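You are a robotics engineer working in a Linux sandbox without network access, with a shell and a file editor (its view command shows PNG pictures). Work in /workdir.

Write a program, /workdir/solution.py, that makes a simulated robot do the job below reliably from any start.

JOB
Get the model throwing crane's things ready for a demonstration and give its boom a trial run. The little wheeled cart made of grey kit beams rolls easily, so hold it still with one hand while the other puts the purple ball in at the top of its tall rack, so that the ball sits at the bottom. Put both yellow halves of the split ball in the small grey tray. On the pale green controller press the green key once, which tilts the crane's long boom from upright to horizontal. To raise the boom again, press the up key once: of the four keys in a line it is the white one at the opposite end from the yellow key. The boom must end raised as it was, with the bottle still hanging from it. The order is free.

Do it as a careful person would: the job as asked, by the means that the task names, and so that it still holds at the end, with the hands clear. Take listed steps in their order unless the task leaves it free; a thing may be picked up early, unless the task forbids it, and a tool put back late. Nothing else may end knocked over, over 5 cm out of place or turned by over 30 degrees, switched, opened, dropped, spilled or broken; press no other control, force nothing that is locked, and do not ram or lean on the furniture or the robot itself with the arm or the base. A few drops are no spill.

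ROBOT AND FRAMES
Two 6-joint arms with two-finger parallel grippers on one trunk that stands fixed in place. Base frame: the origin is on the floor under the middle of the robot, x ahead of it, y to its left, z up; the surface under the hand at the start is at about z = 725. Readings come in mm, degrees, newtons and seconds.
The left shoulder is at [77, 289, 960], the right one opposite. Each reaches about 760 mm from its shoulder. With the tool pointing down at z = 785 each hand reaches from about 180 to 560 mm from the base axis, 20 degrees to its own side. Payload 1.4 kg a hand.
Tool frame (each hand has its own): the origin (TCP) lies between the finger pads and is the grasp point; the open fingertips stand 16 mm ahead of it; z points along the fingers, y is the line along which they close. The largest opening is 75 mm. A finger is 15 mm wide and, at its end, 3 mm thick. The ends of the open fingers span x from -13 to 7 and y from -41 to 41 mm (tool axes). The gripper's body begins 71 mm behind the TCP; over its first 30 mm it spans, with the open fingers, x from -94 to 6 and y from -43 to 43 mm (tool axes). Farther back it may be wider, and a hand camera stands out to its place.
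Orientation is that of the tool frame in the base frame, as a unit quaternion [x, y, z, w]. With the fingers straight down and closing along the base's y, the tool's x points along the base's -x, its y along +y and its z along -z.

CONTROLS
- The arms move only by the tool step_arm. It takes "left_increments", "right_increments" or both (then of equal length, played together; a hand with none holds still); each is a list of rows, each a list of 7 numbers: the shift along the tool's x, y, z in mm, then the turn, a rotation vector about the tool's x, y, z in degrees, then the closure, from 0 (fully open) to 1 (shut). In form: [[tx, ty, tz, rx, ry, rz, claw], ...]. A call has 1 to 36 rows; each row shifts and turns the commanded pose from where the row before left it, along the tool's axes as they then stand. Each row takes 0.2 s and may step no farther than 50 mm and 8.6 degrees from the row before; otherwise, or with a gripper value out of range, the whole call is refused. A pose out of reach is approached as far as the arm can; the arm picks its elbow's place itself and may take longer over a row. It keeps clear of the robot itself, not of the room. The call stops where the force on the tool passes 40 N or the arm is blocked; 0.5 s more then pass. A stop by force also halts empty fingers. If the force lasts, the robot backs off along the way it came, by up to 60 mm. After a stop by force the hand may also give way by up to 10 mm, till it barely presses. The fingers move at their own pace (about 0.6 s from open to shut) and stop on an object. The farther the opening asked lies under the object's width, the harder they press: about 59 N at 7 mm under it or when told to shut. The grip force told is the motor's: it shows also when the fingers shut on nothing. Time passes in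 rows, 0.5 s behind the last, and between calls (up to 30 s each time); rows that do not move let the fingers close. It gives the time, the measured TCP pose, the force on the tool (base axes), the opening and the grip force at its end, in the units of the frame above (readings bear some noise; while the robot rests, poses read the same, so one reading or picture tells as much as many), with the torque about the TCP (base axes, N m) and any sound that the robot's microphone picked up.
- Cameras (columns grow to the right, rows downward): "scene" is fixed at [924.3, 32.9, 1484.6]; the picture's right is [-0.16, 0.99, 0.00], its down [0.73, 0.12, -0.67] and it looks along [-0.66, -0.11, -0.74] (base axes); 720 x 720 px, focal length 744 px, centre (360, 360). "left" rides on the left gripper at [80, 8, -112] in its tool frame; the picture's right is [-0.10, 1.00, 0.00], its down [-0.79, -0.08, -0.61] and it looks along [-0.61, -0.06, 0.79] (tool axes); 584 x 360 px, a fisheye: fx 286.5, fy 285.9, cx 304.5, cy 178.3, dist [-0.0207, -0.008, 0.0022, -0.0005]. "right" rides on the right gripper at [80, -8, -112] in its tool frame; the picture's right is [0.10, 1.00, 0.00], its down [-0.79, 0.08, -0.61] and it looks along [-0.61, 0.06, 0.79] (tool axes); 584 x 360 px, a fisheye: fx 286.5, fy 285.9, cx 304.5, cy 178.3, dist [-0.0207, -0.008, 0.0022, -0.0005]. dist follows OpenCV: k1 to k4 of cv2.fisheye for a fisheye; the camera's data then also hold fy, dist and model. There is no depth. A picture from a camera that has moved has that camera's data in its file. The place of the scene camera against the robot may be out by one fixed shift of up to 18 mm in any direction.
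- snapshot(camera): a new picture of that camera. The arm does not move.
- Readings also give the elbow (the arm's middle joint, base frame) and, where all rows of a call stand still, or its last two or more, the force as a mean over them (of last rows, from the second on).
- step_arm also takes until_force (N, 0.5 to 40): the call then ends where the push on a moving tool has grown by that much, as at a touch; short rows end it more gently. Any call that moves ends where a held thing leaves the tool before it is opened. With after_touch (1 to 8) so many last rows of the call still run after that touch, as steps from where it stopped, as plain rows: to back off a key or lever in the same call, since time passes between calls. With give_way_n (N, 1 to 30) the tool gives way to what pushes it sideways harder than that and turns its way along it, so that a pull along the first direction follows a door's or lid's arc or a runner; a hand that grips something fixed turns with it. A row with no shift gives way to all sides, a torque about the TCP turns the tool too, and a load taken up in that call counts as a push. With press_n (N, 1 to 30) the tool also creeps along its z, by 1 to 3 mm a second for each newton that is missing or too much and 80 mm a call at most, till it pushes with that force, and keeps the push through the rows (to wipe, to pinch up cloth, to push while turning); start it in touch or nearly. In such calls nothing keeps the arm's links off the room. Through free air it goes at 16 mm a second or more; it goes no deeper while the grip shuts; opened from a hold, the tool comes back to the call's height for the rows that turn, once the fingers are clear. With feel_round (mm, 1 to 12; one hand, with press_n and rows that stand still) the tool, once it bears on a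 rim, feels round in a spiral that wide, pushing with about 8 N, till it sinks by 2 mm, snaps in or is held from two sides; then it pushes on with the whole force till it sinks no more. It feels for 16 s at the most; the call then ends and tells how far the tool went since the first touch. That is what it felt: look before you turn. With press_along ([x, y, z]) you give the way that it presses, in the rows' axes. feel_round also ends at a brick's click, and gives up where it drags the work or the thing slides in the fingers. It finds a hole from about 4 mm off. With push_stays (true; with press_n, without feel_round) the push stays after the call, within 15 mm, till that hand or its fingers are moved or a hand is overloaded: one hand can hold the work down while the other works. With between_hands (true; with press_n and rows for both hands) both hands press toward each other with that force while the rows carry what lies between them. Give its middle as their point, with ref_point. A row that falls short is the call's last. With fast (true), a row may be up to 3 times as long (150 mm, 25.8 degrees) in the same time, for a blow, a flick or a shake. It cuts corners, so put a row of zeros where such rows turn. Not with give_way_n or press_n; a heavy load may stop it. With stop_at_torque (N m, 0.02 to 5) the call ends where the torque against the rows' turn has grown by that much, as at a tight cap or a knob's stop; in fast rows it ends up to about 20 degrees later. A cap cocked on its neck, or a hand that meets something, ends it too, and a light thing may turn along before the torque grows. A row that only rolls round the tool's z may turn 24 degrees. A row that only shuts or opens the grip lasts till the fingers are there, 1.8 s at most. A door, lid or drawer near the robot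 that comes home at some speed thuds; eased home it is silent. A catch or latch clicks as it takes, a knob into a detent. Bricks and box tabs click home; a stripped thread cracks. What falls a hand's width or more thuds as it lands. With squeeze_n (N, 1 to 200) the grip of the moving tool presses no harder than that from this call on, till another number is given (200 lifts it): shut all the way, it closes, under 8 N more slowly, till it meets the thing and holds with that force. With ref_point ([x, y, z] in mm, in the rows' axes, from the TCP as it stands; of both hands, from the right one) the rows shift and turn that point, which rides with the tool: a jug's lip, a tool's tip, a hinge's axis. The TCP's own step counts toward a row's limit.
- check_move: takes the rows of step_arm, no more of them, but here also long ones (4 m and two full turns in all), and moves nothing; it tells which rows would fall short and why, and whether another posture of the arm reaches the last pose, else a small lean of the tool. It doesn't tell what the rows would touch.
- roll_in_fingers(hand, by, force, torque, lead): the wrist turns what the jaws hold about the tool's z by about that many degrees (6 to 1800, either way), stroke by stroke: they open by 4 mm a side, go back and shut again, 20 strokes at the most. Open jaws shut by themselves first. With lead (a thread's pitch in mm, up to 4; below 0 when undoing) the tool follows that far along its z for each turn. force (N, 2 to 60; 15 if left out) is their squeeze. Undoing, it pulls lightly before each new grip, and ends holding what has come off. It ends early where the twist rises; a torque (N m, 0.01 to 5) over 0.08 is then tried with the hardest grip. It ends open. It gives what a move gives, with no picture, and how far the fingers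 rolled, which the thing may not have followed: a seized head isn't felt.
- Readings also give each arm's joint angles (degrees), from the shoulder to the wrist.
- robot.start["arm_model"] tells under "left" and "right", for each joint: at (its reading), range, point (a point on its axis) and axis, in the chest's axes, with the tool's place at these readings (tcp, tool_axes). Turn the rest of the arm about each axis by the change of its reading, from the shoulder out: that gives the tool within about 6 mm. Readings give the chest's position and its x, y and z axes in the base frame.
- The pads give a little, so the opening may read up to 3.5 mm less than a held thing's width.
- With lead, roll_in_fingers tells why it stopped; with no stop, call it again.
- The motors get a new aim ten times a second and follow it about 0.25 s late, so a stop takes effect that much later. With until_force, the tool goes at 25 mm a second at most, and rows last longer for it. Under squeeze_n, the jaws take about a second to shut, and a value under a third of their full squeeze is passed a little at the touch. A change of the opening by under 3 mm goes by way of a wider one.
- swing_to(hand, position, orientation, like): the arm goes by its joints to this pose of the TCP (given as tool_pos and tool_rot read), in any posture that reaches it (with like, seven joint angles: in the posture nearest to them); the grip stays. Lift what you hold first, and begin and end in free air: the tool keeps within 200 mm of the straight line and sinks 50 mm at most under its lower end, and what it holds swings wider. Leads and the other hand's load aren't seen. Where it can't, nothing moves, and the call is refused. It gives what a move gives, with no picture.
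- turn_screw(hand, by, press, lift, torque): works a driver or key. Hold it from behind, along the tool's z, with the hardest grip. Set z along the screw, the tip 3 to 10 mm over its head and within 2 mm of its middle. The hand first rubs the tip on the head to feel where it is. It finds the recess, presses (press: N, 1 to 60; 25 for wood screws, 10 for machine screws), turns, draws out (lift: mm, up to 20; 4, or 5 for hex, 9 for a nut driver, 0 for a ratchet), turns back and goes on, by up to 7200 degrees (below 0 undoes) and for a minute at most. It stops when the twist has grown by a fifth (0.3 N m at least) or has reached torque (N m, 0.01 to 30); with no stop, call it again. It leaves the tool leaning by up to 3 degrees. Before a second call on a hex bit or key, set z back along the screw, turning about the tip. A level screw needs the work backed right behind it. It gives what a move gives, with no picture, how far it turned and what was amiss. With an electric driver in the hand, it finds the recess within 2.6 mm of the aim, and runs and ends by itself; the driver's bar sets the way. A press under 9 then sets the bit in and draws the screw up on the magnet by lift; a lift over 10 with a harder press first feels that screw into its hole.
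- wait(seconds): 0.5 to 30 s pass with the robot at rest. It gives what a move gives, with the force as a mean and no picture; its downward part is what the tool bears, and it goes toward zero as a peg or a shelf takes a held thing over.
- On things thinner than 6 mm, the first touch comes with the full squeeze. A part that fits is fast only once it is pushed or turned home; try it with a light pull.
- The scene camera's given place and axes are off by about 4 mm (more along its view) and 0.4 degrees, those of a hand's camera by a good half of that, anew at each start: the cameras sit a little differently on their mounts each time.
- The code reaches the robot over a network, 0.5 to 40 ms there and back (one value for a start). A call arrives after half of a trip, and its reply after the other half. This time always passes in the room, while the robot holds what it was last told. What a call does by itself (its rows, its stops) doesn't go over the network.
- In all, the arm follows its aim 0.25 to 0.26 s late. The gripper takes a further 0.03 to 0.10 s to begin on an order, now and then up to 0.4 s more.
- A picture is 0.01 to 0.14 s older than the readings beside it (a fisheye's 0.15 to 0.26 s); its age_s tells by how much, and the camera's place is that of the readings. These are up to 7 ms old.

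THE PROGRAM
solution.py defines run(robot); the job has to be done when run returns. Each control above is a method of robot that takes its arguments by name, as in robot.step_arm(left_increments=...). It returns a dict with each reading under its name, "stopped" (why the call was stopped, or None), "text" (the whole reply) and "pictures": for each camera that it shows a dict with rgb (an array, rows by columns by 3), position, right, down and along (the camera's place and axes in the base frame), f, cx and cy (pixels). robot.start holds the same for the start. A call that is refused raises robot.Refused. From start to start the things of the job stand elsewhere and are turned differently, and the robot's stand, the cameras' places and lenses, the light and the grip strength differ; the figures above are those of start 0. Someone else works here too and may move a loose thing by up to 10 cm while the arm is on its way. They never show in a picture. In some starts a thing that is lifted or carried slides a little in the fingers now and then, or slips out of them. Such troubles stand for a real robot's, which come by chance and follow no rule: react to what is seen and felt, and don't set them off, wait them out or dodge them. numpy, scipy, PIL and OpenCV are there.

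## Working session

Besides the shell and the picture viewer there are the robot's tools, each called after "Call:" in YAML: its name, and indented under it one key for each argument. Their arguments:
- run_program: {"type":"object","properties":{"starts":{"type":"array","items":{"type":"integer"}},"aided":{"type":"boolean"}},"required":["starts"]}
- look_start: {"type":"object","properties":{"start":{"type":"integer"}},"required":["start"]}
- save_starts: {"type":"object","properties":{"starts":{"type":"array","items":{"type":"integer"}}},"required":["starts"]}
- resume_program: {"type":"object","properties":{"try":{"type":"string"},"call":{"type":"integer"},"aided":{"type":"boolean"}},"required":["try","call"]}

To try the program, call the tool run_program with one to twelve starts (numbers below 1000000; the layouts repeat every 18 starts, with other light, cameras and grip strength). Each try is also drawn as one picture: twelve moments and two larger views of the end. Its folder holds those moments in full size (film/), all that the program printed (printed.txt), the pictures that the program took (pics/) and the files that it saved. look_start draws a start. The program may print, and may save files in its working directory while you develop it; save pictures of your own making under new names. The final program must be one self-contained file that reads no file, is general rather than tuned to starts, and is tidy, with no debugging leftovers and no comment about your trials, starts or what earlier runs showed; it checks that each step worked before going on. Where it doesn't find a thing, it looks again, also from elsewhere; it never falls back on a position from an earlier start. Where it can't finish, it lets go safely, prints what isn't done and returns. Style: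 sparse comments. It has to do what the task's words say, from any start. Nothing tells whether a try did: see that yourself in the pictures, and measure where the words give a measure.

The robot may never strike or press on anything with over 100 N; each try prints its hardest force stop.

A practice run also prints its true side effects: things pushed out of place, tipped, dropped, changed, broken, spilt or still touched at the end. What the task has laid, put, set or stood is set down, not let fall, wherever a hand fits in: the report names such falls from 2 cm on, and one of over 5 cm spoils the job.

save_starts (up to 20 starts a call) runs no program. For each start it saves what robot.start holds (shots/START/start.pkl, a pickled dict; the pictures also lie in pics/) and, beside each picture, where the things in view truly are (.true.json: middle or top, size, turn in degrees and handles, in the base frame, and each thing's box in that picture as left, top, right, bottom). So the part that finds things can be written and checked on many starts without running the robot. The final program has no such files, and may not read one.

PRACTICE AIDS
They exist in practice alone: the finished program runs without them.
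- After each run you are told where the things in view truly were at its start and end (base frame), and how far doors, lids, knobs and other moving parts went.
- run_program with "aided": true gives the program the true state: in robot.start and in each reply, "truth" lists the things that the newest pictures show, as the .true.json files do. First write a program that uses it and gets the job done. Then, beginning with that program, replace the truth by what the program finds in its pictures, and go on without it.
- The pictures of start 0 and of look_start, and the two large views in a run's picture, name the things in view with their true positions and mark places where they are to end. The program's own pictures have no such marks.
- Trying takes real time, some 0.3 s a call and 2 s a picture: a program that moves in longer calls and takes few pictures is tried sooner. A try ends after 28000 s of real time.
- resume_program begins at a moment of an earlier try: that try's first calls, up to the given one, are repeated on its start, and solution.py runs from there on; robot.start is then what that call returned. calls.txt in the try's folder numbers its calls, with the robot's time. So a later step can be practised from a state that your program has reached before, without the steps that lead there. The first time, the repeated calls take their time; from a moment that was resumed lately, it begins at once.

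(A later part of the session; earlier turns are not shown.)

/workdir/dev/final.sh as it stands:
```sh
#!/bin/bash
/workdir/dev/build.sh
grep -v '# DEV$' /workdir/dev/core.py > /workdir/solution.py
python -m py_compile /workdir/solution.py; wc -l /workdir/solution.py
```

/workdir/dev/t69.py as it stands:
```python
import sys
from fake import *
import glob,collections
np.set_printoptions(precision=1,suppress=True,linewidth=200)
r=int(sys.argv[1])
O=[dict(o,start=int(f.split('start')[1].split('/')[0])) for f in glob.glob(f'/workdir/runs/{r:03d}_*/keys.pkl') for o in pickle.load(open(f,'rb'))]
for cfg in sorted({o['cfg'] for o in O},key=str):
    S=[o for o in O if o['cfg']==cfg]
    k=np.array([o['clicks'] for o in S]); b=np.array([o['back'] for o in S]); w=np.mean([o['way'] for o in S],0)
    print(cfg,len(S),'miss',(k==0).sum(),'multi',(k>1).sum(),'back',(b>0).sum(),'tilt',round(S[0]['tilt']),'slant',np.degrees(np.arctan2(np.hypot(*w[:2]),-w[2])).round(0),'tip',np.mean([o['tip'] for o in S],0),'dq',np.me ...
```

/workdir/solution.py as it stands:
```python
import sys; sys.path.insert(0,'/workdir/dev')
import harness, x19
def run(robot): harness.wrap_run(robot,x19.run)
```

Call:
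run_program:
  starts: [1025,306,309,310,311,314,315,316,319,320]
  aided: true

```text
start 1025: the program ran to its end; ended at 1202 s after 370 calls; force stops 0; side effects: none; picture: runs/043_start1025/film.png
truly, at the start (base frame, mm): ball cart middle [389.0, -108.0, 834.0], turned -105.0 degrees; plastic ball middle [586.0, -237.0, 751.0], turned 22.0 degrees; cart ball rack top [379.0, -112.0, 770.0], turned -105.0 degrees; half of a split ball middle [503.0, 182.0, 738.0], turned 85.0 degrees; grey scrap tray top [431.0, 78.0, 728.0], turned -135.0 degrees; half of a split ball middle [502.0, -35.0, 738.0], turned -135.0 degrees; level key middle [640.0, 30.0, 770.0], slid to -0.0 (shut 0.0, open 2.0); up key middle [652.0, 52.0, 770.0], slid to -0.0 (shut 0.0, open 2.0); cart lamp key middle [443.0, -123.0, 796.0], slid to -0.0 (shut 0.0, open 2.0); ball gate middle [348.0, -101.0, 781.0], turned to 0.0 degrees (shut 0.0, open 95.0); cart wheel middle [406.0, -182.0, 753.0], turned to 0.0 degrees (shut 0.0, open 360.0); cart front wheel middle [306.0, -142.0, 736.0], turned to 0.0 degrees (shut 0.0, open 360.0); scrap tray middle [431.0, 78.0, 742.0], turned -135.0 degrees; cart wheel middle [440.0, -53.0, 753.0], turned to 0.0 degrees (shut 0.0, open 360.0); cart front wheel middle [334.0, -38.0, 736.0], turned to 0.0 degrees (shut 0.0, open 360.0); printer front flap middle [279.0, -456.0, 935.0], turned to -0.0 degrees (shut 0.0, open 88.0)
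truly, at the end (base frame, mm): ball cart middle [389.0, -108.0, 834.0], turned -105.0 degrees; plastic ball middle [586.0, -237.0, 751.0], turned 22.0 degrees; cart ball rack top [379.0, -112.0, 770.0], turned -105.0 degrees; half of a split ball middle [503.0, 182.0, 738.0], turned 85.0 degrees; grey scrap tray top [431.0, 78.0, 728.0], turned -135.0 degrees; half of a split ball middle [502.0, -35.0, 738.0], turned -135.0 degrees; level key middle [639.0, 30.0, 770.0], slid to -0.0 (shut 0.0, open 2.0); up key middle [652.0, 53.0, 770.0], slid to -0.0 (shut 0.0, open 2.0); controller power key middle [680.0, 37.0, 770.0], slid to -0.0 (shut 0.0, open 2.0); arm key middle [626.0, 6.0, 770.0], slid to -0.0 (shut 0.0, open 2.0); crane controller middle [643.0, 11.0, 747.0], turned -119.0 degrees; throw key middle [614.0, -17.0, 770.0], slid to -0.0 (shut 0.0, open 2.0); boom catch middle [773.0, 97.0, 787.0], turned to -0.0 degrees (shut 0.0, open 20.0); winch motor cable middle [627.0, 152.0, 744.0]; winch motor pinion middle [682.0, 169.0, 775.0], turned to -3.3 degrees (shut 0.0, open 360.0); catch motor cable middle [697.0, -72.0, 731.0]
truly, parts that move: level key slides from 0 (shut) to 2 (open) mm: -0 at the start, -0 to 2 on the way, -0 at the end; up key slides from 0 (shut) to 2 (open) mm: -0 at the start, -0 to 2 on the way, -0 at the end; cart lamp key slides from 0 (shut) to 2 (open) mm: -0 at the start, -0 to -0 on the way, -0 at the end; ball gate turns from 0 (shut) to 95 (open) degrees: 0 at the start, 0 to 0 on the way, 0 at the end; cart wheel turns from 0 (shut) to 360 (open) degrees: 0 at the start, 0 to 0 on the way, 0 at the end; cart front wheel turns from 0 (shut) to 360 (open) degrees: 0 at the start, 0 to 0 on the way, 0 at the end; cart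 wheel turns from 0 (shut) to 360 (open) degrees: 0 at the start, 0 to 0 on the way, 0 at the end; cart front wheel turns from 0 (shut) to 360 (open) degrees: 0 at the start, 0 to 0 on the way, 0 at the end

  !! 89 None ['heard: click']
  !! 92 None ['heard: click']
  !! 95 None ['heard: click']
3 30 88 [ 31.9  68.3  71.  -19.9 112.4 -75.9]
88
real 1208

start 306: the program ran to its end; ended at 1209 s after 357 calls; force stops 0; side effects: none; picture: runs/043_start306/film.png
truly, at the start (base frame, mm): ball cart middle [323.0, -133.0, 834.0], turned -87.0 degrees; plastic ball middle [499.0, -235.0, 751.0], turned -77.0 degrees; cart ball rack top [315.0, -140.0, 770.0], turned -87.0 degrees; half of a split ball middle [525.0, 155.0, 738.0], turned -55.0 degrees; grey scrap tray top [431.0, 78.0, 728.0], turned -135.0 degrees; half of a split ball middle [502.0, -35.0, 738.0], turned -135.0 degrees; level key middle [640.0, 30.0, 770.0], slid to -0.0 (shut 0.0, open 2.0); up key middle [652.0, 52.0, 770.0], slid to -0.0 (shut 0.0, open 2.0); cart lamp key middle [379.0, -131.0, 796.0], slid to -0.0 (shut 0.0, open 2.0); ball gate middle [282.0, -139.0, 781.0], turned to 0.0 degrees (shut 0.0, open 95.0); cart wheel middle [362.0, -198.0, 753.0], turned to 0.0 degrees (shut 0.0, open 360.0); cart wheel middle [355.0, -65.0, 753.0], turned to 0.0 degrees (shut 0.0, open 360.0); cart front wheel middle [254.0, -190.0, 736.0], turned to 0.0 degrees (shut 0.0, open 360.0); scrap tray middle [431.0, 78.0, 742.0], turned -135.0 degrees; cart front wheel middle [249.0, -83.0, 736.0], turned to 0.0 degrees (shut 0.0, open 360.0); printer front flap middle [279.0, -456.0, 935.0], turned to -0.0 degrees (shut 0.0, open 88.0)
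truly, at the end (base frame, mm): ball cart middle [323.0, -133.0, 834.0], turned -87.0 degrees; plastic ball middle [499.0, -235.0, 751.0], turned -77.0 degrees; cart ball rack top [315.0, -140.0, 770.0], turned -87.0 degrees; half of a split ball middle [525.0, 155.0, 738.0], turned -55.0 degrees; grey scrap tray top [431.0, 78.0, 728.0], turned -135.0 degrees; half of a split ball middle [502.0, -35.0, 738.0], turned -135.0 degrees; level key middle [640.0, 30.0, 770.0], slid to -0.0 (shut 0.0, open 2.0); up key middle [652.0, 53.0, 770.0], slid to -0.0 (shut 0.0, open 2.0); arm key middle [627.0, 6.0, 770.0], slid to -0.0 (shut 0.0, open 2.0); controller power key middle [680.0, 37.0, 770.0], slid to -0.0 (shut 0.0, open 2.0); throw key middle [614.0, -16.0, 770.0], slid to -0.0 (shut 0.0, open 2.0); crane controller middle [643.0, 11.0, 747.0], turned -119.0 degrees; catch motor cable middle [697.0, -72.0, 731.0]; winch motor cable middle [627.0, 152.0, 744.0]; boom catch middle [773.0, 97.0, 787.0], turned to -0.0 degrees (shut 0.0, open 20.0); winch motor pinion middle [682.0, 169.0, 775.0], turned to 1058.7 degrees (shut 0.0, open 360.0)
truly, parts that move: level key slides from 0 (shut) to 2 (open) mm: -0 at the start, -0 to 2 on the way, -0 at the end; up key slides from 0 (shut) to 2 (open) mm: -0 at the start, -0 to 2 on the way, -0 at the end; cart lamp key slides from 0 (shut) to 2 (open) mm: -0 at the start, -0 to -0 on the way, -0 at the end; ball gate turns from 0 (shut) to 95 (open) degrees: 0 at the start, 0 to 0 on the way, 0 at the end; cart wheel turns from 0 (shut) to 360 (open) degrees: 0 at the start, 0 to 0 on the way, 0 at the end; cart wheel turns from 0 (shut) to 360 (open) degrees: 0 at the start, 0 to 0 on the way, 0 at the end; cart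 front wheel turns from 0 (shut) to 360 (open) degrees: 0 at the start, 0 to 0 on the way, 0 at the end; cart front wheel turns from 0 (shut) to 360 (open) degrees: 0 at the start, 0 to 0 on the way, 0 at the end

  !! 75 None ['heard: click']
  !! 78 None ['heard: click']
  !! 81 None ['heard: click']
3 24 88 [ 33.4  57.2  84.6 -23.6 102.1 -79.8]
88
real 1234

start 309: the program ran to its end; ended at 1248 s after 372 calls; force stops 0; side effects: none; picture: runs/043_start309/film.png
truly, at the start (base frame, mm): ball cart middle [347.0, -122.0, 834.0], turned -133.0 degrees; plastic ball middle [513.0, -254.0, 751.0], turned -46.0 degrees; cart ball rack top [337.0, -120.0, 770.0], turned -133.0 degrees; half of a split ball middle [490.0, 193.0, 738.0], turned -108.0 degrees; grey scrap tray top [402.0, 44.0, 728.0], turned 94.0 degrees; half of a split ball middle [503.0, -88.0, 738.0], turned -94.0 degrees; up key middle [652.0, 52.0, 770.0], slid to -0.0 (shut 0.0, open 2.0); cart lamp key middle [388.0, -160.0, 796.0], slid to -0.0 (shut 0.0, open 2.0); ball gate middle [315.0, -96.0, 781.0], turned to 0.0 degrees (shut 0.0, open 95.0); cart wheel middle [327.0, -195.0, 753.0], turned to 0.0 degrees (shut 0.0, open 360.0); cart wheel middle [419.0, -97.0, 753.0], turned to 0.0 degrees (shut 0.0, open 360.0); scrap tray middle [402.0, 44.0, 742.0], turned 94.0 degrees; cart front wheel middle [258.0, -112.0, 736.0], turned to 0.0 degrees (shut 0.0, open 360.0); cart front wheel middle [331.0, -34.0, 736.0], turned to 0.0 degrees (shut 0.0, open 360.0); printer front flap middle [279.0, -456.0, 935.0], turned to -0.0 degrees (shut 0.0, open 88.0); angle sensor cable middle [586.0, 183.0, 810.0]
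truly, at the end (base frame, mm): ball cart middle [347.0, -122.0, 834.0], turned -133.0 degrees; plastic ball middle [513.0, -254.0, 751.0], turned -46.0 degrees; half of a split ball middle [490.0, 193.0, 738.0], turned -108.0 degrees; grey scrap tray top [402.0, 44.0, 728.0], turned 94.0 degrees; half of a split ball middle [503.0, -88.0, 738.0], turned -94.0 degrees; level key middle [639.0, 30.0, 770.0], slid to -0.0 (shut 0.0, open 2.0); up key middle [652.0, 53.0, 770.0], slid to -0.0 (shut 0.0, open 2.0); controller power key middle [680.0, 37.0, 770.0], slid to -0.0 (shut 0.0, open 2.0); crane controller middle [643.0, 11.0, 747.0], turned -119.0 degrees; winch motor cable middle [627.0, 152.0, 744.0]; boom catch middle [773.0, 97.0, 787.0], turned to -0.0 degrees (shut 0.0, open 20.0); winch motor pinion middle [682.0, 169.0, 775.0], turned to -3.1 degrees (shut 0.0, open 360.0); catch motor cable middle [697.0, -72.0, 731.0]; angle sensor cable middle [585.0, 183.0, 810.0]; winch crank middle [738.0, 170.0, 773.0], turned to -2.1 degrees (shut 0.0, open 360.0); winch string middle [752.0, 151.0, 946.0]
truly, parts that move: up key slides from 0 (shut) to 2 (open) mm: -0 at the start, -0 to 2 on the way, -0 at the end; cart lamp key slides from 0 (shut) to 2 (open) mm: -0 at the start, -0 to -0 on the way, -0 at the end; ball gate turns from 0 (shut) to 95 (open) degrees: 0 at the start, 0 to 0 on the way, 0 at the end; cart wheel turns from 0 (shut) to 360 (open) degrees: 0 at the start, 0 to 0 on the way, 0 at the end; cart wheel turns from 0 (shut) to 360 (open) degrees: 0 at the start, 0 to 0 on the way, 0 at the end; cart front wheel turns from 0 (shut) to 360 (open) degrees: 0 at the start, 0 to 0 on the way, 0 at the end; cart front wheel turns from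 0 (shut) to 360 (open) degrees: 0 at the start, 0 to 0 on the way, 0 at the end; printer front flap turns from 0 (shut) to 88 (open) degrees: -0 at the start, -0 to -0 on the way, -0 at the end
   1.7 -12. ] [ 1.2  1.7 -0.6]
  !! 81 None ['heard: click']
  !! 84 None ['heard: click']
3 26 88 [ 32.   67.1  72.3 -19.9 111.9 -77.3]
88
real 1191

start 310: the program ran to its end; ended at 1136 s after 344 calls; force stops 0; side effects: none; picture: runs/043_start310/film.png
truly, at the start (base frame, mm): ball cart middle [389.0, -108.0, 834.0], turned -105.0 degrees; plastic ball middle [544.0, -268.0, 751.0], turned -145.0 degrees; cart ball rack top [379.0, -112.0, 770.0], turned -105.0 degrees; half of a split ball middle [518.0, 191.0, 738.0], turned -32.0 degrees; grey scrap tray top [461.0, 93.0, 728.0], turned -43.0 degrees; half of a split ball middle [502.0, -35.0, 738.0], turned -135.0 degrees; level key middle [640.0, 30.0, 770.0], slid to -0.0 (shut 0.0, open 2.0); up key middle [652.0, 52.0, 770.0], slid to -0.0 (shut 0.0, open 2.0); ball gate middle [348.0, -101.0, 781.0], turned to 0.0 degrees (shut 0.0, open 95.0); cart lamp key middle [443.0, -123.0, 796.0], slid to -0.0 (shut 0.0, open 2.0); cart front wheel middle [306.0, -142.0, 736.0], turned to 0.0 degrees (shut 0.0, open 360.0); scrap tray middle [461.0, 93.0, 742.0], turned -43.0 degrees; cart wheel middle [406.0, -182.0, 753.0], turned to 0.0 degrees (shut 0.0, open 360.0); cart front wheel middle [334.0, -38.0, 736.0], turned to 0.0 degrees (shut 0.0, open 360.0); cart wheel middle [440.0, -53.0, 753.0], turned to 0.0 degrees (shut 0.0, open 360.0); angle sensor cable middle [586.0, 183.0, 810.0]
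truly, at the end (base frame, mm): ball cart middle [389.0, -108.0, 834.0], turned -105.0 degrees; plastic ball middle [544.0, -268.0, 751.0], turned -145.0 degrees; cart ball rack top [379.0, -112.0, 770.0], turned -105.0 degrees; half of a split ball middle [518.0, 191.0, 738.0], turned -32.0 degrees; grey scrap tray top [461.0, 93.0, 728.0], turned -43.0 degrees; half of a split ball middle [502.0, -35.0, 738.0], turned -135.0 degrees; level key middle [639.0, 30.0, 770.0], slid to -0.0 (shut 0.0, open 2.0); up key middle [652.0, 53.0, 770.0], slid to -0.0 (shut 0.0, open 2.0); controller power key middle [680.0, 37.0, 770.0], slid to -0.0 (shut 0.0, open 2.0); arm key middle [626.0, 6.0, 770.0], slid to -0.0 (shut 0.0, open 2.0); crane controller middle [643.0, 11.0, 747.0], turned -119.0 degrees; throw key middle [614.0, -17.0, 770.0], slid to -0.0 (shut 0.0, open 2.0); boom catch middle [773.0, 97.0, 787.0], turned to -0.0 degrees (shut 0.0, open 20.0); winch motor cable middle [627.0, 152.0, 744.0]; winch motor pinion middle [682.0, 169.0, 775.0], turned to -3.4 degrees (shut 0.0, open 360.0); catch motor cable middle [697.0, -72.0, 731.0]
truly, parts that move: level key slides from 0 (shut) to 2 (open) mm: -0 at the start, -0 to 2 on the way, -0 at the end; up key slides from 0 (shut) to 2 (open) mm: -0 at the start, -0 to 2 on the way, -0 at the end; ball gate turns from 0 (shut) to 95 (open) degrees: 0 at the start, 0 to 0 on the way, 0 at the end; cart lamp key slides from 0 (shut) to 2 (open) mm: -0 at the start, -0 to -0 on the way, -0 at the end; cart front wheel turns from 0 (shut) to 360 (open) degrees: 0 at the start, 0 to 0 on the way, 0 at the end; cart wheel turns from 0 (shut) to 360 (open) degrees: 0 at the start, 0 to 0 on the way, 0 at the end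; cart front wheel turns from 0 (shut) to 360 (open) degrees: 0 at the start, 0 to 0 on the way, 0 at the end; cart wheel turns from 0 (shut) to 360 (open) degrees: 0 at the start, 0 to 0 on the way, 0 at the end

  !! 73 None ['heard: click']
  !! 76 None ['heard: click']
  !! 79 None ['heard: click']
3 24 88 [ 31.7  65.   73.2 -18.  111.4 -75.7]
88
real 1099

start 311: the program ran to its end; ended at 1161 s after 351 calls; force stops 0; side effects: none; picture: runs/043_start311/film.png
truly, at the start (base frame, mm): ball cart middle [367.0, -137.0, 834.0], turned -128.0 degrees; plastic ball middle [524.0, -240.0, 751.0], turned 93.0 degrees; cart ball rack top [356.0, -136.0, 770.0], turned -128.0 degrees; half of a split ball middle [541.0, 159.0, 738.0], turned -81.0 degrees; grey scrap tray top [431.0, 78.0, 728.0], turned -135.0 degrees; half of a split ball middle [477.0, -16.0, 738.0], turned 46.0 degrees; level key middle [640.0, 30.0, 770.0], slid to -0.0 (shut 0.0, open 2.0); up key middle [652.0, 52.0, 770.0], slid to -0.0 (shut 0.0, open 2.0); cart lamp key middle [411.0, -172.0, 796.0], slid to -0.0 (shut 0.0, open 2.0); ball gate middle [332.0, -114.0, 781.0], turned to 0.0 degrees (shut 0.0, open 95.0); cart wheel middle [354.0, -212.0, 753.0], turned to 0.0 degrees (shut 0.0, open 360.0); cart wheel middle [436.0, -106.0, 753.0], turned to 0.0 degrees (shut 0.0, open 360.0); cart front wheel middle [278.0, -135.0, 736.0], turned to 0.0 degrees (shut 0.0, open 360.0); cart front wheel middle [343.0, -51.0, 736.0], turned to 0.0 degrees (shut 0.0, open 360.0); printer front flap middle [279.0, -456.0, 935.0], turned to -0.0 degrees (shut 0.0, open 88.0); scrap tray middle [431.0, 78.0, 742.0], turned -135.0 degrees
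truly, at the end (base frame, mm): ball cart middle [367.0, -137.0, 834.0], turned -128.0 degrees; plastic ball middle [524.0, -240.0, 751.0], turned 93.0 degrees; half of a split ball middle [541.0, 159.0, 738.0], turned -81.0 degrees; grey scrap tray top [431.0, 78.0, 728.0], turned -135.0 degrees; half of a split ball middle [477.0, -16.0, 738.0], turned 46.0 degrees; level key middle [639.0, 30.0, 770.0], slid to -0.0 (shut 0.0, open 2.0); up key middle [652.0, 53.0, 770.0], slid to -0.0 (shut 0.0, open 2.0); controller power key middle [680.0, 37.0, 770.0], slid to -0.0 (shut 0.0, open 2.0); arm key middle [626.0, 6.0, 770.0], slid to -0.0 (shut 0.0, open 2.0); crane controller middle [643.0, 11.0, 747.0], turned -119.0 degrees; throw key middle [614.0, -16.0, 770.0], slid to -0.0 (shut 0.0, open 2.0); boom catch middle [773.0, 97.0, 787.0], turned to -0.0 degrees (shut 0.0, open 20.0); winch motor cable middle [627.0, 152.0, 744.0]; winch motor pinion middle [682.0, 169.0, 775.0], turned to -3.3 degrees (shut 0.0, open 360.0); catch motor cable middle [697.0, -72.0, 731.0]; winch crank middle [738.0, 170.0, 773.0], turned to -2.2 degrees (shut 0.0, open 360.0)
truly, parts that move: level key slides from 0 (shut) to 2 (open) mm: -0 at the start, -0 to 2 on the way, -0 at the end; up key slides from 0 (shut) to 2 (open) mm: -0 at the start, -0 to 2 on the way, -0 at the end; cart lamp key slides from 0 (shut) to 2 (open) mm: -0 at the start, -0 to -0 on the way, -0 at the end; ball gate turns from 0 (shut) to 95 (open) degrees: 0 at the start, 0 to 0 on the way, 0 at the end; cart wheel turns from 0 (shut) to 360 (open) degrees: 0 at the start, 0 to 0 on the way, 0 at the end; cart wheel turns from 0 (shut) to 360 (open) degrees: 0 at the start, 0 to 0 on the way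, 0 at the end; cart front wheel turns from 0 (shut) to 360 (open) degrees: 0 at the start, 0 to 0 on the way, 0 at the end; cart front wheel turns from 0 (shut) to 360 (open) degrees: 0 at the start, 0 to 0 on the way, 0 at the end
     sight controller 0.74 [ 8.3 -0.4  1.9] [-6.  -2.   3.7]
  !! 82 None ['heard: click']
3 25 88 [ 32.9  63.1  77.4 -21.3 111.4 -77.5]
88
real 1124

start 314: the program ran to its end; ended at 1259 s after 380 calls; force stops 0; side effects: none; picture: runs/043_start314/film.png
truly, at the start (base frame, mm): ball cart middle [389.0, -108.0, 834.0], turned -105.0 degrees; plastic ball middle [524.0, -243.0, 751.0], turned 120.0 degrees; cart ball rack top [379.0, -112.0, 770.0], turned -105.0 degrees; half of a split ball middle [508.0, 175.0, 738.0], turned 69.0 degrees; grey scrap tray top [441.0, 93.0, 728.0], turned 123.0 degrees; half of a split ball middle [498.0, -34.0, 738.0], turned 137.0 degrees; level key middle [640.0, 30.0, 770.0], slid to -0.0 (shut 0.0, open 2.0); up key middle [652.0, 52.0, 770.0], slid to -0.0 (shut 0.0, open 2.0); ball gate middle [348.0, -101.0, 781.0], turned to 0.0 degrees (shut 0.0, open 95.0); cart lamp key middle [443.0, -123.0, 796.0], slid to -0.0 (shut 0.0, open 2.0); cart wheel middle [406.0, -182.0, 753.0], turned to 0.0 degrees (shut 0.0, open 360.0); cart front wheel middle [306.0, -142.0, 736.0], turned to 0.0 degrees (shut 0.0, open 360.0); cart wheel middle [440.0, -53.0, 753.0], turned to 0.0 degrees (shut 0.0, open 360.0); cart front wheel middle [334.0, -38.0, 736.0], turned to 0.0 degrees (shut 0.0, open 360.0); printer front flap middle [279.0, -456.0, 935.0], turned to -0.0 degrees (shut 0.0, open 88.0); scrap tray middle [441.0, 93.0, 742.0], turned 123.0 degrees
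truly, at the end (base frame, mm): ball cart middle [389.0, -108.0, 834.0], turned -105.0 degrees; plastic ball middle [524.0, -243.0, 751.0], turned 120.0 degrees; cart ball rack top [379.0, -112.0, 770.0], turned -105.0 degrees; half of a split ball middle [508.0, 175.0, 738.0], turned 69.0 degrees; grey scrap tray top [441.0, 93.0, 728.0], turned 123.0 degrees; half of a split ball middle [498.0, -34.0, 738.0], turned 137.0 degrees; level key middle [639.0, 30.0, 770.0], slid to -0.0 (shut 0.0, open 2.0); up key middle [652.0, 53.0, 770.0], slid to -0.0 (shut 0.0, open 2.0); controller power key middle [680.0, 38.0, 770.0], slid to -0.0 (shut 0.0, open 2.0); crane controller middle [643.0, 11.0, 747.0], turned -119.0 degrees; boom catch middle [773.0, 97.0, 787.0], turned to -0.0 degrees (shut 0.0, open 20.0); winch motor cable middle [627.0, 152.0, 744.0]; winch motor pinion middle [682.0, 169.0, 775.0], turned to -3.2 degrees (shut 0.0, open 360.0); catch motor cable middle [697.0, -72.0, 731.0]; winch crank middle [738.0, 170.0, 773.0], turned to -2.1 degrees (shut 0.0, open 360.0); angle sensor cable middle [585.0, 183.0, 810.0]
truly, parts that move: level key slides from 0 (shut) to 2 (open) mm: -0 at the start, -0 to 2 on the way, -0 at the end; up key slides from 0 (shut) to 2 (open) mm: -0 at the start, -0 to 2 on the way, -0 at the end; ball gate turns from 0 (shut) to 95 (open) degrees: 0 at the start, 0 to 0 on the way, 0 at the end; cart lamp key slides from 0 (shut) to 2 (open) mm: -0 at the start, -0 to -0 on the way, -0 at the end; cart wheel turns from 0 (shut) to 360 (open) degrees: 0 at the start, 0 to 0 on the way, 0 at the end; cart front wheel turns from 0 (shut) to 360 (open) degrees: 0 at the start, 0 to 0 on the way, 0 at the end; cart wheel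 turns from 0 (shut) to 360 (open) degrees: 0 at the start, 0 to 0 on the way, 0 at the end; cart front wheel turns from 0 (shut) to 360 (open) degrees: 0 at the start, 0 to 0 on the way, 0 at the end

  !! 84 None ['heard: click']
  !! 87 None ['heard: click']
  !! 90 None ['heard: click']
3 29 88 [ 32.8  62.2  76.5 -18.8 111.4 -76.4]
88
real 1175

start 315: the program ran to its end; ended at 1166 s after 353 calls; force stops 0; side effects: none; picture: runs/043_start315/film.png
truly, at the start (base frame, mm): ball cart middle [355.0, -113.0, 834.0], turned -85.0 degrees; plastic ball middle [494.0, -234.0, 751.0], turned -97.0 degrees; cart ball rack top [347.0, -120.0, 770.0], turned -85.0 degrees; half of a split ball middle [491.0, 158.0, 738.0], turned -53.0 degrees; grey scrap tray top [443.0, 85.0, 728.0], turned 133.0 degrees; half of a split ball middle [502.0, -35.0, 738.0], turned -135.0 degrees; level key middle [640.0, 30.0, 770.0], slid to -0.0 (shut 0.0, open 2.0); up key middle [652.0, 52.0, 770.0], slid to -0.0 (shut 0.0, open 2.0); ball gate middle [314.0, -120.0, 781.0], turned to 0.0 degrees (shut 0.0, open 95.0); cart lamp key middle [411.0, -108.0, 796.0], slid to -0.0 (shut 0.0, open 2.0); cart wheel middle [396.0, -176.0, 753.0], turned to 0.0 degrees (shut 0.0, open 360.0); cart front wheel middle [288.0, -172.0, 736.0], turned to 0.0 degrees (shut 0.0, open 360.0); cart wheel middle [384.0, -43.0, 753.0], turned to 0.0 degrees (shut 0.0, open 360.0); cart front wheel middle [279.0, -66.0, 736.0], turned to 0.0 degrees (shut 0.0, open 360.0); scrap tray middle [443.0, 85.0, 742.0], turned 133.0 degrees; printer front flap middle [279.0, -456.0, 935.0], turned to -0.0 degrees (shut 0.0, open 88.0)
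truly, at the end (base frame, mm): ball cart middle [355.0, -113.0, 834.0], turned -85.0 degrees; plastic ball middle [494.0, -234.0, 751.0], turned -97.0 degrees; cart ball rack top [347.0, -120.0, 770.0], turned -85.0 degrees; half of a split ball middle [491.0, 158.0, 738.0], turned -53.0 degrees; grey scrap tray top [443.0, 85.0, 728.0], turned 133.0 degrees; half of a split ball middle [502.0, -35.0, 738.0], turned -135.0 degrees; level key middle [639.0, 30.0, 770.0], slid to -0.0 (shut 0.0, open 2.0); up key middle [652.0, 53.0, 770.0], slid to -0.0 (shut 0.0, open 2.0); controller power key middle [680.0, 38.0, 770.0], slid to -0.0 (shut 0.0, open 2.0); arm key middle [626.0, 7.0, 770.0], slid to -0.0 (shut 0.0, open 2.0); crane controller middle [643.0, 11.0, 747.0], turned -119.0 degrees; throw key middle [614.0, -16.0, 770.0], slid to -0.0 (shut 0.0, open 2.0); boom catch middle [773.0, 97.0, 787.0], turned to -0.0 degrees (shut 0.0, open 20.0); winch motor pinion middle [682.0, 169.0, 775.0], turned to -3.2 degrees (shut 0.0, open 360.0); winch motor cable middle [627.0, 152.0, 744.0]; catch motor cable middle [697.0, -72.0, 731.0]
truly, parts that move: level key slides from 0 (shut) to 2 (open) mm: -0 at the start, -0 to 2 on the way, -0 at the end; up key slides from 0 (shut) to 2 (open) mm: -0 at the start, -0 to 2 on the way, -0 at the end; ball gate turns from 0 (shut) to 95 (open) degrees: 0 at the start, 0 to 0 on the way, 0 at the end; cart lamp key slides from 0 (shut) to 2 (open) mm: -0 at the start, -0 to -0 on the way, -0 at the end; cart wheel turns from 0 (shut) to 360 (open) degrees: 0 at the start, 0 to 0 on the way, 0 at the end; cart front wheel turns from 0 (shut) to 360 (open) degrees: 0 at the start, 0 to 0 on the way, 0 at the end; cart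 wheel turns from 0 (shut) to 360 (open) degrees: 0 at the start, 0 to 0 on the way, 0 at the end; cart front wheel turns from 0 (shut) to 360 (open) degrees: 0 at the start, 0 to 0 on the way, 0 at the end

  !! 75 None ['heard: click']
  !! 78 None ['heard: click']
  !! 81 None ['heard: click']
3 24 88 [ 32.1  61.   78.2 -20.3 110.2 -74.7]
88
real 1192

start 316: the program ran to its end; ended at 1228 s after 373 calls; force stops 0; side effects: none; picture: runs/043_start316/film.png
truly, at the start (base frame, mm): ball cart middle [396.0, -152.0, 834.0], turned -114.0 degrees; plastic ball middle [543.0, -283.0, 751.0], turned -32.0 degrees; cart ball rack top [386.0, -153.0, 770.0], turned -114.0 degrees; half of a split ball middle [506.0, 163.0, 738.0], turned -144.0 degrees; grey scrap tray top [440.0, 96.0, 728.0], turned 138.0 degrees; half of a split ball middle [511.0, -62.0, 738.0], turned 69.0 degrees; level key middle [640.0, 30.0, 770.0], slid to -0.0 (shut 0.0, open 2.0); up key middle [652.0, 52.0, 770.0], slid to -0.0 (shut 0.0, open 2.0); ball gate middle [357.0, -138.0, 781.0], turned to 0.0 degrees (shut 0.0, open 95.0); cart lamp key middle [447.0, -175.0, 796.0], slid to -0.0 (shut 0.0, open 2.0); cart front wheel middle [309.0, -171.0, 736.0], turned to 0.0 degrees (shut 0.0, open 360.0); cart front wheel middle [353.0, -73.0, 736.0], turned to 0.0 degrees (shut 0.0, open 360.0); cart wheel middle [401.0, -227.0, 753.0], turned to 0.0 degrees (shut 0.0, open 360.0); scrap tray middle [440.0, 96.0, 742.0], turned 138.0 degrees; cart wheel middle [456.0, -105.0, 753.0], turned to 0.0 degrees (shut 0.0, open 360.0); angle sensor cable middle [586.0, 183.0, 810.0]
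truly, at the end (base frame, mm): ball cart middle [396.0, -152.0, 834.0], turned -114.0 degrees; plastic ball middle [543.0, -283.0, 751.0], turned -32.0 degrees; half of a split ball middle [506.0, 163.0, 738.0], turned -144.0 degrees; grey scrap tray top [440.0, 96.0, 728.0], turned 138.0 degrees; half of a split ball middle [511.0, -62.0, 738.0], turned 69.0 degrees; level key middle [639.0, 30.0, 770.0], slid to -0.0 (shut 0.0, open 2.0); up key middle [652.0, 53.0, 770.0], slid to -0.0 (shut 0.0, open 2.0); arm key middle [626.0, 6.0, 770.0], slid to -0.0 (shut 0.0, open 2.0); controller power key middle [680.0, 37.0, 770.0], slid to -0.0 (shut 0.0, open 2.0); crane controller middle [643.0, 11.0, 747.0], turned -119.0 degrees; catch motor cable middle [697.0, -72.0, 731.0]; winch motor cable middle [627.0, 152.0, 744.0]; boom catch middle [773.0, 97.0, 787.0], turned to -0.0 degrees (shut 0.0, open 20.0); winch motor pinion middle [682.0, 169.0, 775.0], turned to 1059.2 degrees (shut 0.0, open 360.0); winch string middle [756.0, 150.0, 805.0]; angle sensor cable middle [585.0, 183.0, 810.0]
truly, parts that move: level key slides from 0 (shut) to 2 (open) mm: -0 at the start, -0 to 2 on the way, -0 at the end; up key slides from 0 (shut) to 2 (open) mm: -0 at the start, -0 to 2 on the way, -0 at the end; ball gate turns from 0 (shut) to 95 (open) degrees: 0 at the start, 0 to 0 on the way, 0 at the end; cart lamp key slides from 0 (shut) to 2 (open) mm: -0 at the start, -0 to -0 on the way, -0 at the end; cart front wheel turns from 0 (shut) to 360 (open) degrees: 0 at the start, 0 to 0 on the way, 0 at the end; cart front wheel turns from 0 (shut) to 360 (open) degrees: 0 at the start, 0 to 0 on the way, 0 at the end; cart wheel turns from 0 (shut) to 360 (open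) degrees: 0 at the start, 0 to 0 on the way, 0 at the end; cart wheel turns from 0 (shut) to 360 (open) degrees: 0 at the start, 0 to 0 on the way, 0 at the end
!! 101 None ['heard: click']
  !! 104 None ['heard: click']
  !! 109 None ['heard: click']
3 38 88 [ 31.2  60.1  85.2 -29.2  98.1 -84.1]
88
real 1208

start 319: the program ran to its end; ended at 1107 s after 334 calls; force stops 0; side effects: none; picture: runs/043_start319/film.png
truly, at the start (base frame, mm): ball cart middle [405.0, -168.0, 834.0], turned -134.0 degrees; plastic ball middle [530.0, -233.0, 751.0], turned 87.0 degrees; cart ball rack top [395.0, -167.0, 770.0], turned -134.0 degrees; half of a split ball middle [504.0, 199.0, 738.0], turned 152.0 degrees; grey scrap tray top [437.0, 91.0, 728.0], turned 164.0 degrees; half of a split ball middle [502.0, -35.0, 738.0], turned -135.0 degrees; level key middle [640.0, 30.0, 770.0], slid to -0.0 (shut 0.0, open 2.0); up key middle [652.0, 52.0, 770.0], slid to -0.0 (shut 0.0, open 2.0); ball gate middle [374.0, -142.0, 781.0], turned to 0.0 degrees (shut 0.0, open 95.0); scrap tray middle [437.0, 91.0, 742.0], turned 164.0 degrees; cart lamp key middle [446.0, -208.0, 796.0], slid to -0.0 (shut 0.0, open 2.0); cart front wheel middle [317.0, -157.0, 736.0], turned to 0.0 degrees (shut 0.0, open 360.0); cart wheel middle [384.0, -241.0, 753.0], turned to 0.0 degrees (shut 0.0, open 360.0); printer front flap middle [279.0, -456.0, 935.0], turned to -0.0 degrees (shut 0.0, open 88.0); cart front wheel middle [391.0, -80.0, 736.0], turned to 0.0 degrees (shut 0.0, open 360.0); cart wheel middle [477.0, -145.0, 753.0], turned to 0.0 degrees (shut 0.0, open 360.0)
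truly, at the end (base frame, mm): ball cart middle [405.0, -168.0, 834.0], turned -134.0 degrees; plastic ball middle [530.0, -233.0, 751.0], turned 87.0 degrees; cart ball rack top [395.0, -167.0, 770.0], turned -134.0 degrees; half of a split ball middle [504.0, 199.0, 738.0], turned 152.0 degrees; grey scrap tray top [437.0, 91.0, 728.0], turned 164.0 degrees; half of a split ball middle [502.0, -35.0, 738.0], turned -135.0 degrees; level key middle [639.0, 30.0, 770.0], slid to -0.0 (shut 0.0, open 2.0); up key middle [652.0, 53.0, 770.0], slid to -0.0 (shut 0.0, open 2.0); arm key middle [626.0, 7.0, 770.0], slid to -0.0 (shut 0.0, open 2.0); controller power key middle [680.0, 38.0, 770.0], slid to -0.0 (shut 0.0, open 2.0); crane controller middle [643.0, 12.0, 747.0], turned -119.0 degrees; throw key middle [614.0, -16.0, 770.0], slid to -0.0 (shut 0.0, open 2.0); catch motor cable middle [697.0, -72.0, 731.0]; winch motor cable middle [627.0, 152.0, 745.0]; boom catch middle [773.0, 97.0, 788.0], turned to -0.0 degrees (shut 0.0, open 20.0); winch motor pinion middle [682.0, 169.0, 775.0], turned to 1059.3 degrees (shut 0.0, open 360.0)
truly, parts that move: level key slides from 0 (shut) to 2 (open) mm: -0 at the start, -0 to 2 on the way, -0 at the end; up key slides from 0 (shut) to 2 (open) mm: -0 at the start, -0 to 2 on the way, -0 at the end; ball gate turns from 0 (shut) to 95 (open) degrees: 0 at the start, 0 to 0 on the way, 0 at the end; cart lamp key slides from 0 (shut) to 2 (open) mm: -0 at the start, -0 to -0 on the way, -0 at the end; cart front wheel turns from 0 (shut) to 360 (open) degrees: 0 at the start, 0 to 0 on the way, 0 at the end; cart wheel turns from 0 (shut) to 360 (open) degrees: 0 at the start, 0 to 0 on the way, 0 at the end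; printer front flap turns from 0 (shut) to 88 (open) degrees: -0 at the start, -0 to -0 on the way, -0 at the end; cart front wheel turns from 0 (shut) to 360 (open) degrees: 0 at the start, 0 to 0 on the way, 0 at the end
     sight controller 0.72 [-1.3 -6.7  8. ] [ 1.8 -2.4 -2. ]
  !! 82 None ['heard: click']
3 25 88 [ 31.6  59.5  83.4 -25.7  99.1 -83.5]
88
real 1091

start 320: the program ran to its end; ended at 1206 s after 364 calls; force stops 0; side effects: none; picture: runs/043_start320/film.png
truly, at the start (base frame, mm): ball cart middle [353.0, -144.0, 834.0], turned -105.0 degrees; plastic ball middle [525.0, -288.0, 751.0], turned 155.0 degrees; cart ball rack top [344.0, -147.0, 770.0], turned -105.0 degrees; half of a split ball middle [495.0, 115.0, 738.0], turned -63.0 degrees; grey scrap tray top [400.0, 52.0, 728.0], turned 131.0 degrees; half of a split ball middle [467.0, -71.0, 738.0], turned -135.0 degrees; level key middle [604.0, -6.0, 770.0], slid to -0.0 (shut 0.0, open 2.0); up key middle [617.0, 17.0, 770.0], slid to -0.0 (shut 0.0, open 2.0); cart lamp key middle [408.0, -158.0, 796.0], slid to -0.0 (shut 0.0, open 2.0); ball gate middle [313.0, -136.0, 781.0], turned to 0.0 degrees (shut 0.0, open 95.0); cart wheel middle [370.0, -218.0, 753.0], turned to 0.0 degrees (shut 0.0, open 360.0); cart wheel middle [405.0, -88.0, 753.0], turned to 0.0 degrees (shut 0.0, open 360.0); cart front wheel middle [271.0, -177.0, 736.0], turned to 0.0 degrees (shut 0.0, open 360.0); scrap tray middle [400.0, 52.0, 742.0], turned 131.0 degrees; cart front wheel middle [298.0, -74.0, 736.0], turned to 0.0 degrees (shut 0.0, open 360.0); angle sensor cable middle [551.0, 147.0, 810.0]
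truly, at the end (base frame, mm): ball cart middle [353.0, -144.0, 834.0], turned -105.0 degrees; plastic ball middle [525.0, -288.0, 751.0], turned 155.0 degrees; cart ball rack top [344.0, -147.0, 770.0], turned -105.0 degrees; half of a split ball middle [495.0, 115.0, 738.0], turned -63.0 degrees; grey scrap tray top [400.0, 52.0, 728.0], turned 131.0 degrees; half of a split ball middle [467.0, -71.0, 738.0], turned -135.0 degrees; level key middle [604.0, -5.0, 770.0], slid to -0.0 (shut 0.0, open 2.0); up key middle [617.0, 18.0, 770.0], slid to -0.0 (shut 0.0, open 2.0); arm key middle [591.0, -29.0, 770.0], slid to -0.0 (shut 0.0, open 2.0); controller power key middle [645.0, 2.0, 770.0], slid to -0.0 (shut 0.0, open 2.0); throw key middle [579.0, -52.0, 770.0], slid to -0.0 (shut 0.0, open 2.0); crane controller middle [607.0, -24.0, 747.0], turned -119.0 degrees; catch motor cable middle [662.0, -107.0, 731.0]; winch motor cable middle [591.0, 117.0, 744.0]; boom catch middle [738.0, 62.0, 787.0], turned to -0.0 degrees (shut 0.0, open 20.0); winch motor pinion middle [647.0, 133.0, 775.0], turned to 1059.0 degrees (shut 0.0, open 360.0)
truly, parts that move: level key slides from 0 (shut) to 2 (open) mm: -0 at the start, -0 to 2 on the way, -0 at the end; up key slides from 0 (shut) to 2 (open) mm: -0 at the start, -0 to 2 on the way, -0 at the end; cart lamp key slides from 0 (shut) to 2 (open) mm: -0 at the start, -0 to -0 on the way, -0 at the end; ball gate turns from 0 (shut) to 95 (open) degrees: 0 at the start, 0 to 0 on the way, 0 at the end; cart wheel turns from 0 (shut) to 360 (open) degrees: 0 at the start, 0 to 0 on the way, 0 at the end; cart wheel turns from 0 (shut) to 360 (open) degrees: 0 at the start, 0 to 0 on the way, 0 at the end; cart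 front wheel turns from 0 (shut) to 360 (open) degrees: 0 at the start, 0 to 0 on the way, 0 at the end; cart front wheel turns from 0 (shut) to 360 (open) degrees: 0 at the start, 0 to 0 on the way, 0 at the end

  !! 75 None ['heard: click']
  !! 78 None ['heard: click']
  !! 81 None ['heard: click']
3 24 88 [ 39.8  56.6  86.3 -23.9 108.3 -80.1]
88
real 1167
```

```bash
cd /workdir/dev && ./final.sh; cmp /workdir/solution.py /workdir/dev/solution_042.py && echo SAME; python t69.py 43
```

```text
1429 /workdir/solution.py
SAME
(26.5,) 440 miss 0 multi 3 back 0 tilt 58 slant 26.0 tip [ -5.4   2.2 -12.8] dq [ 0.9  1.1 -1.2] now [1.4 2. ] lag 11.5 {315: 1, 316: 1, 311: 1}
(28.5,) 440 miss 0 multi 2 back 0 tilt 58 slant 28.0 tip [ -6.1   2.6 -12.3] dq [ 0.7  1.4 -1.4] now [1.8 2. ] lag 11.1 {319: 1, 1025: 1}
```

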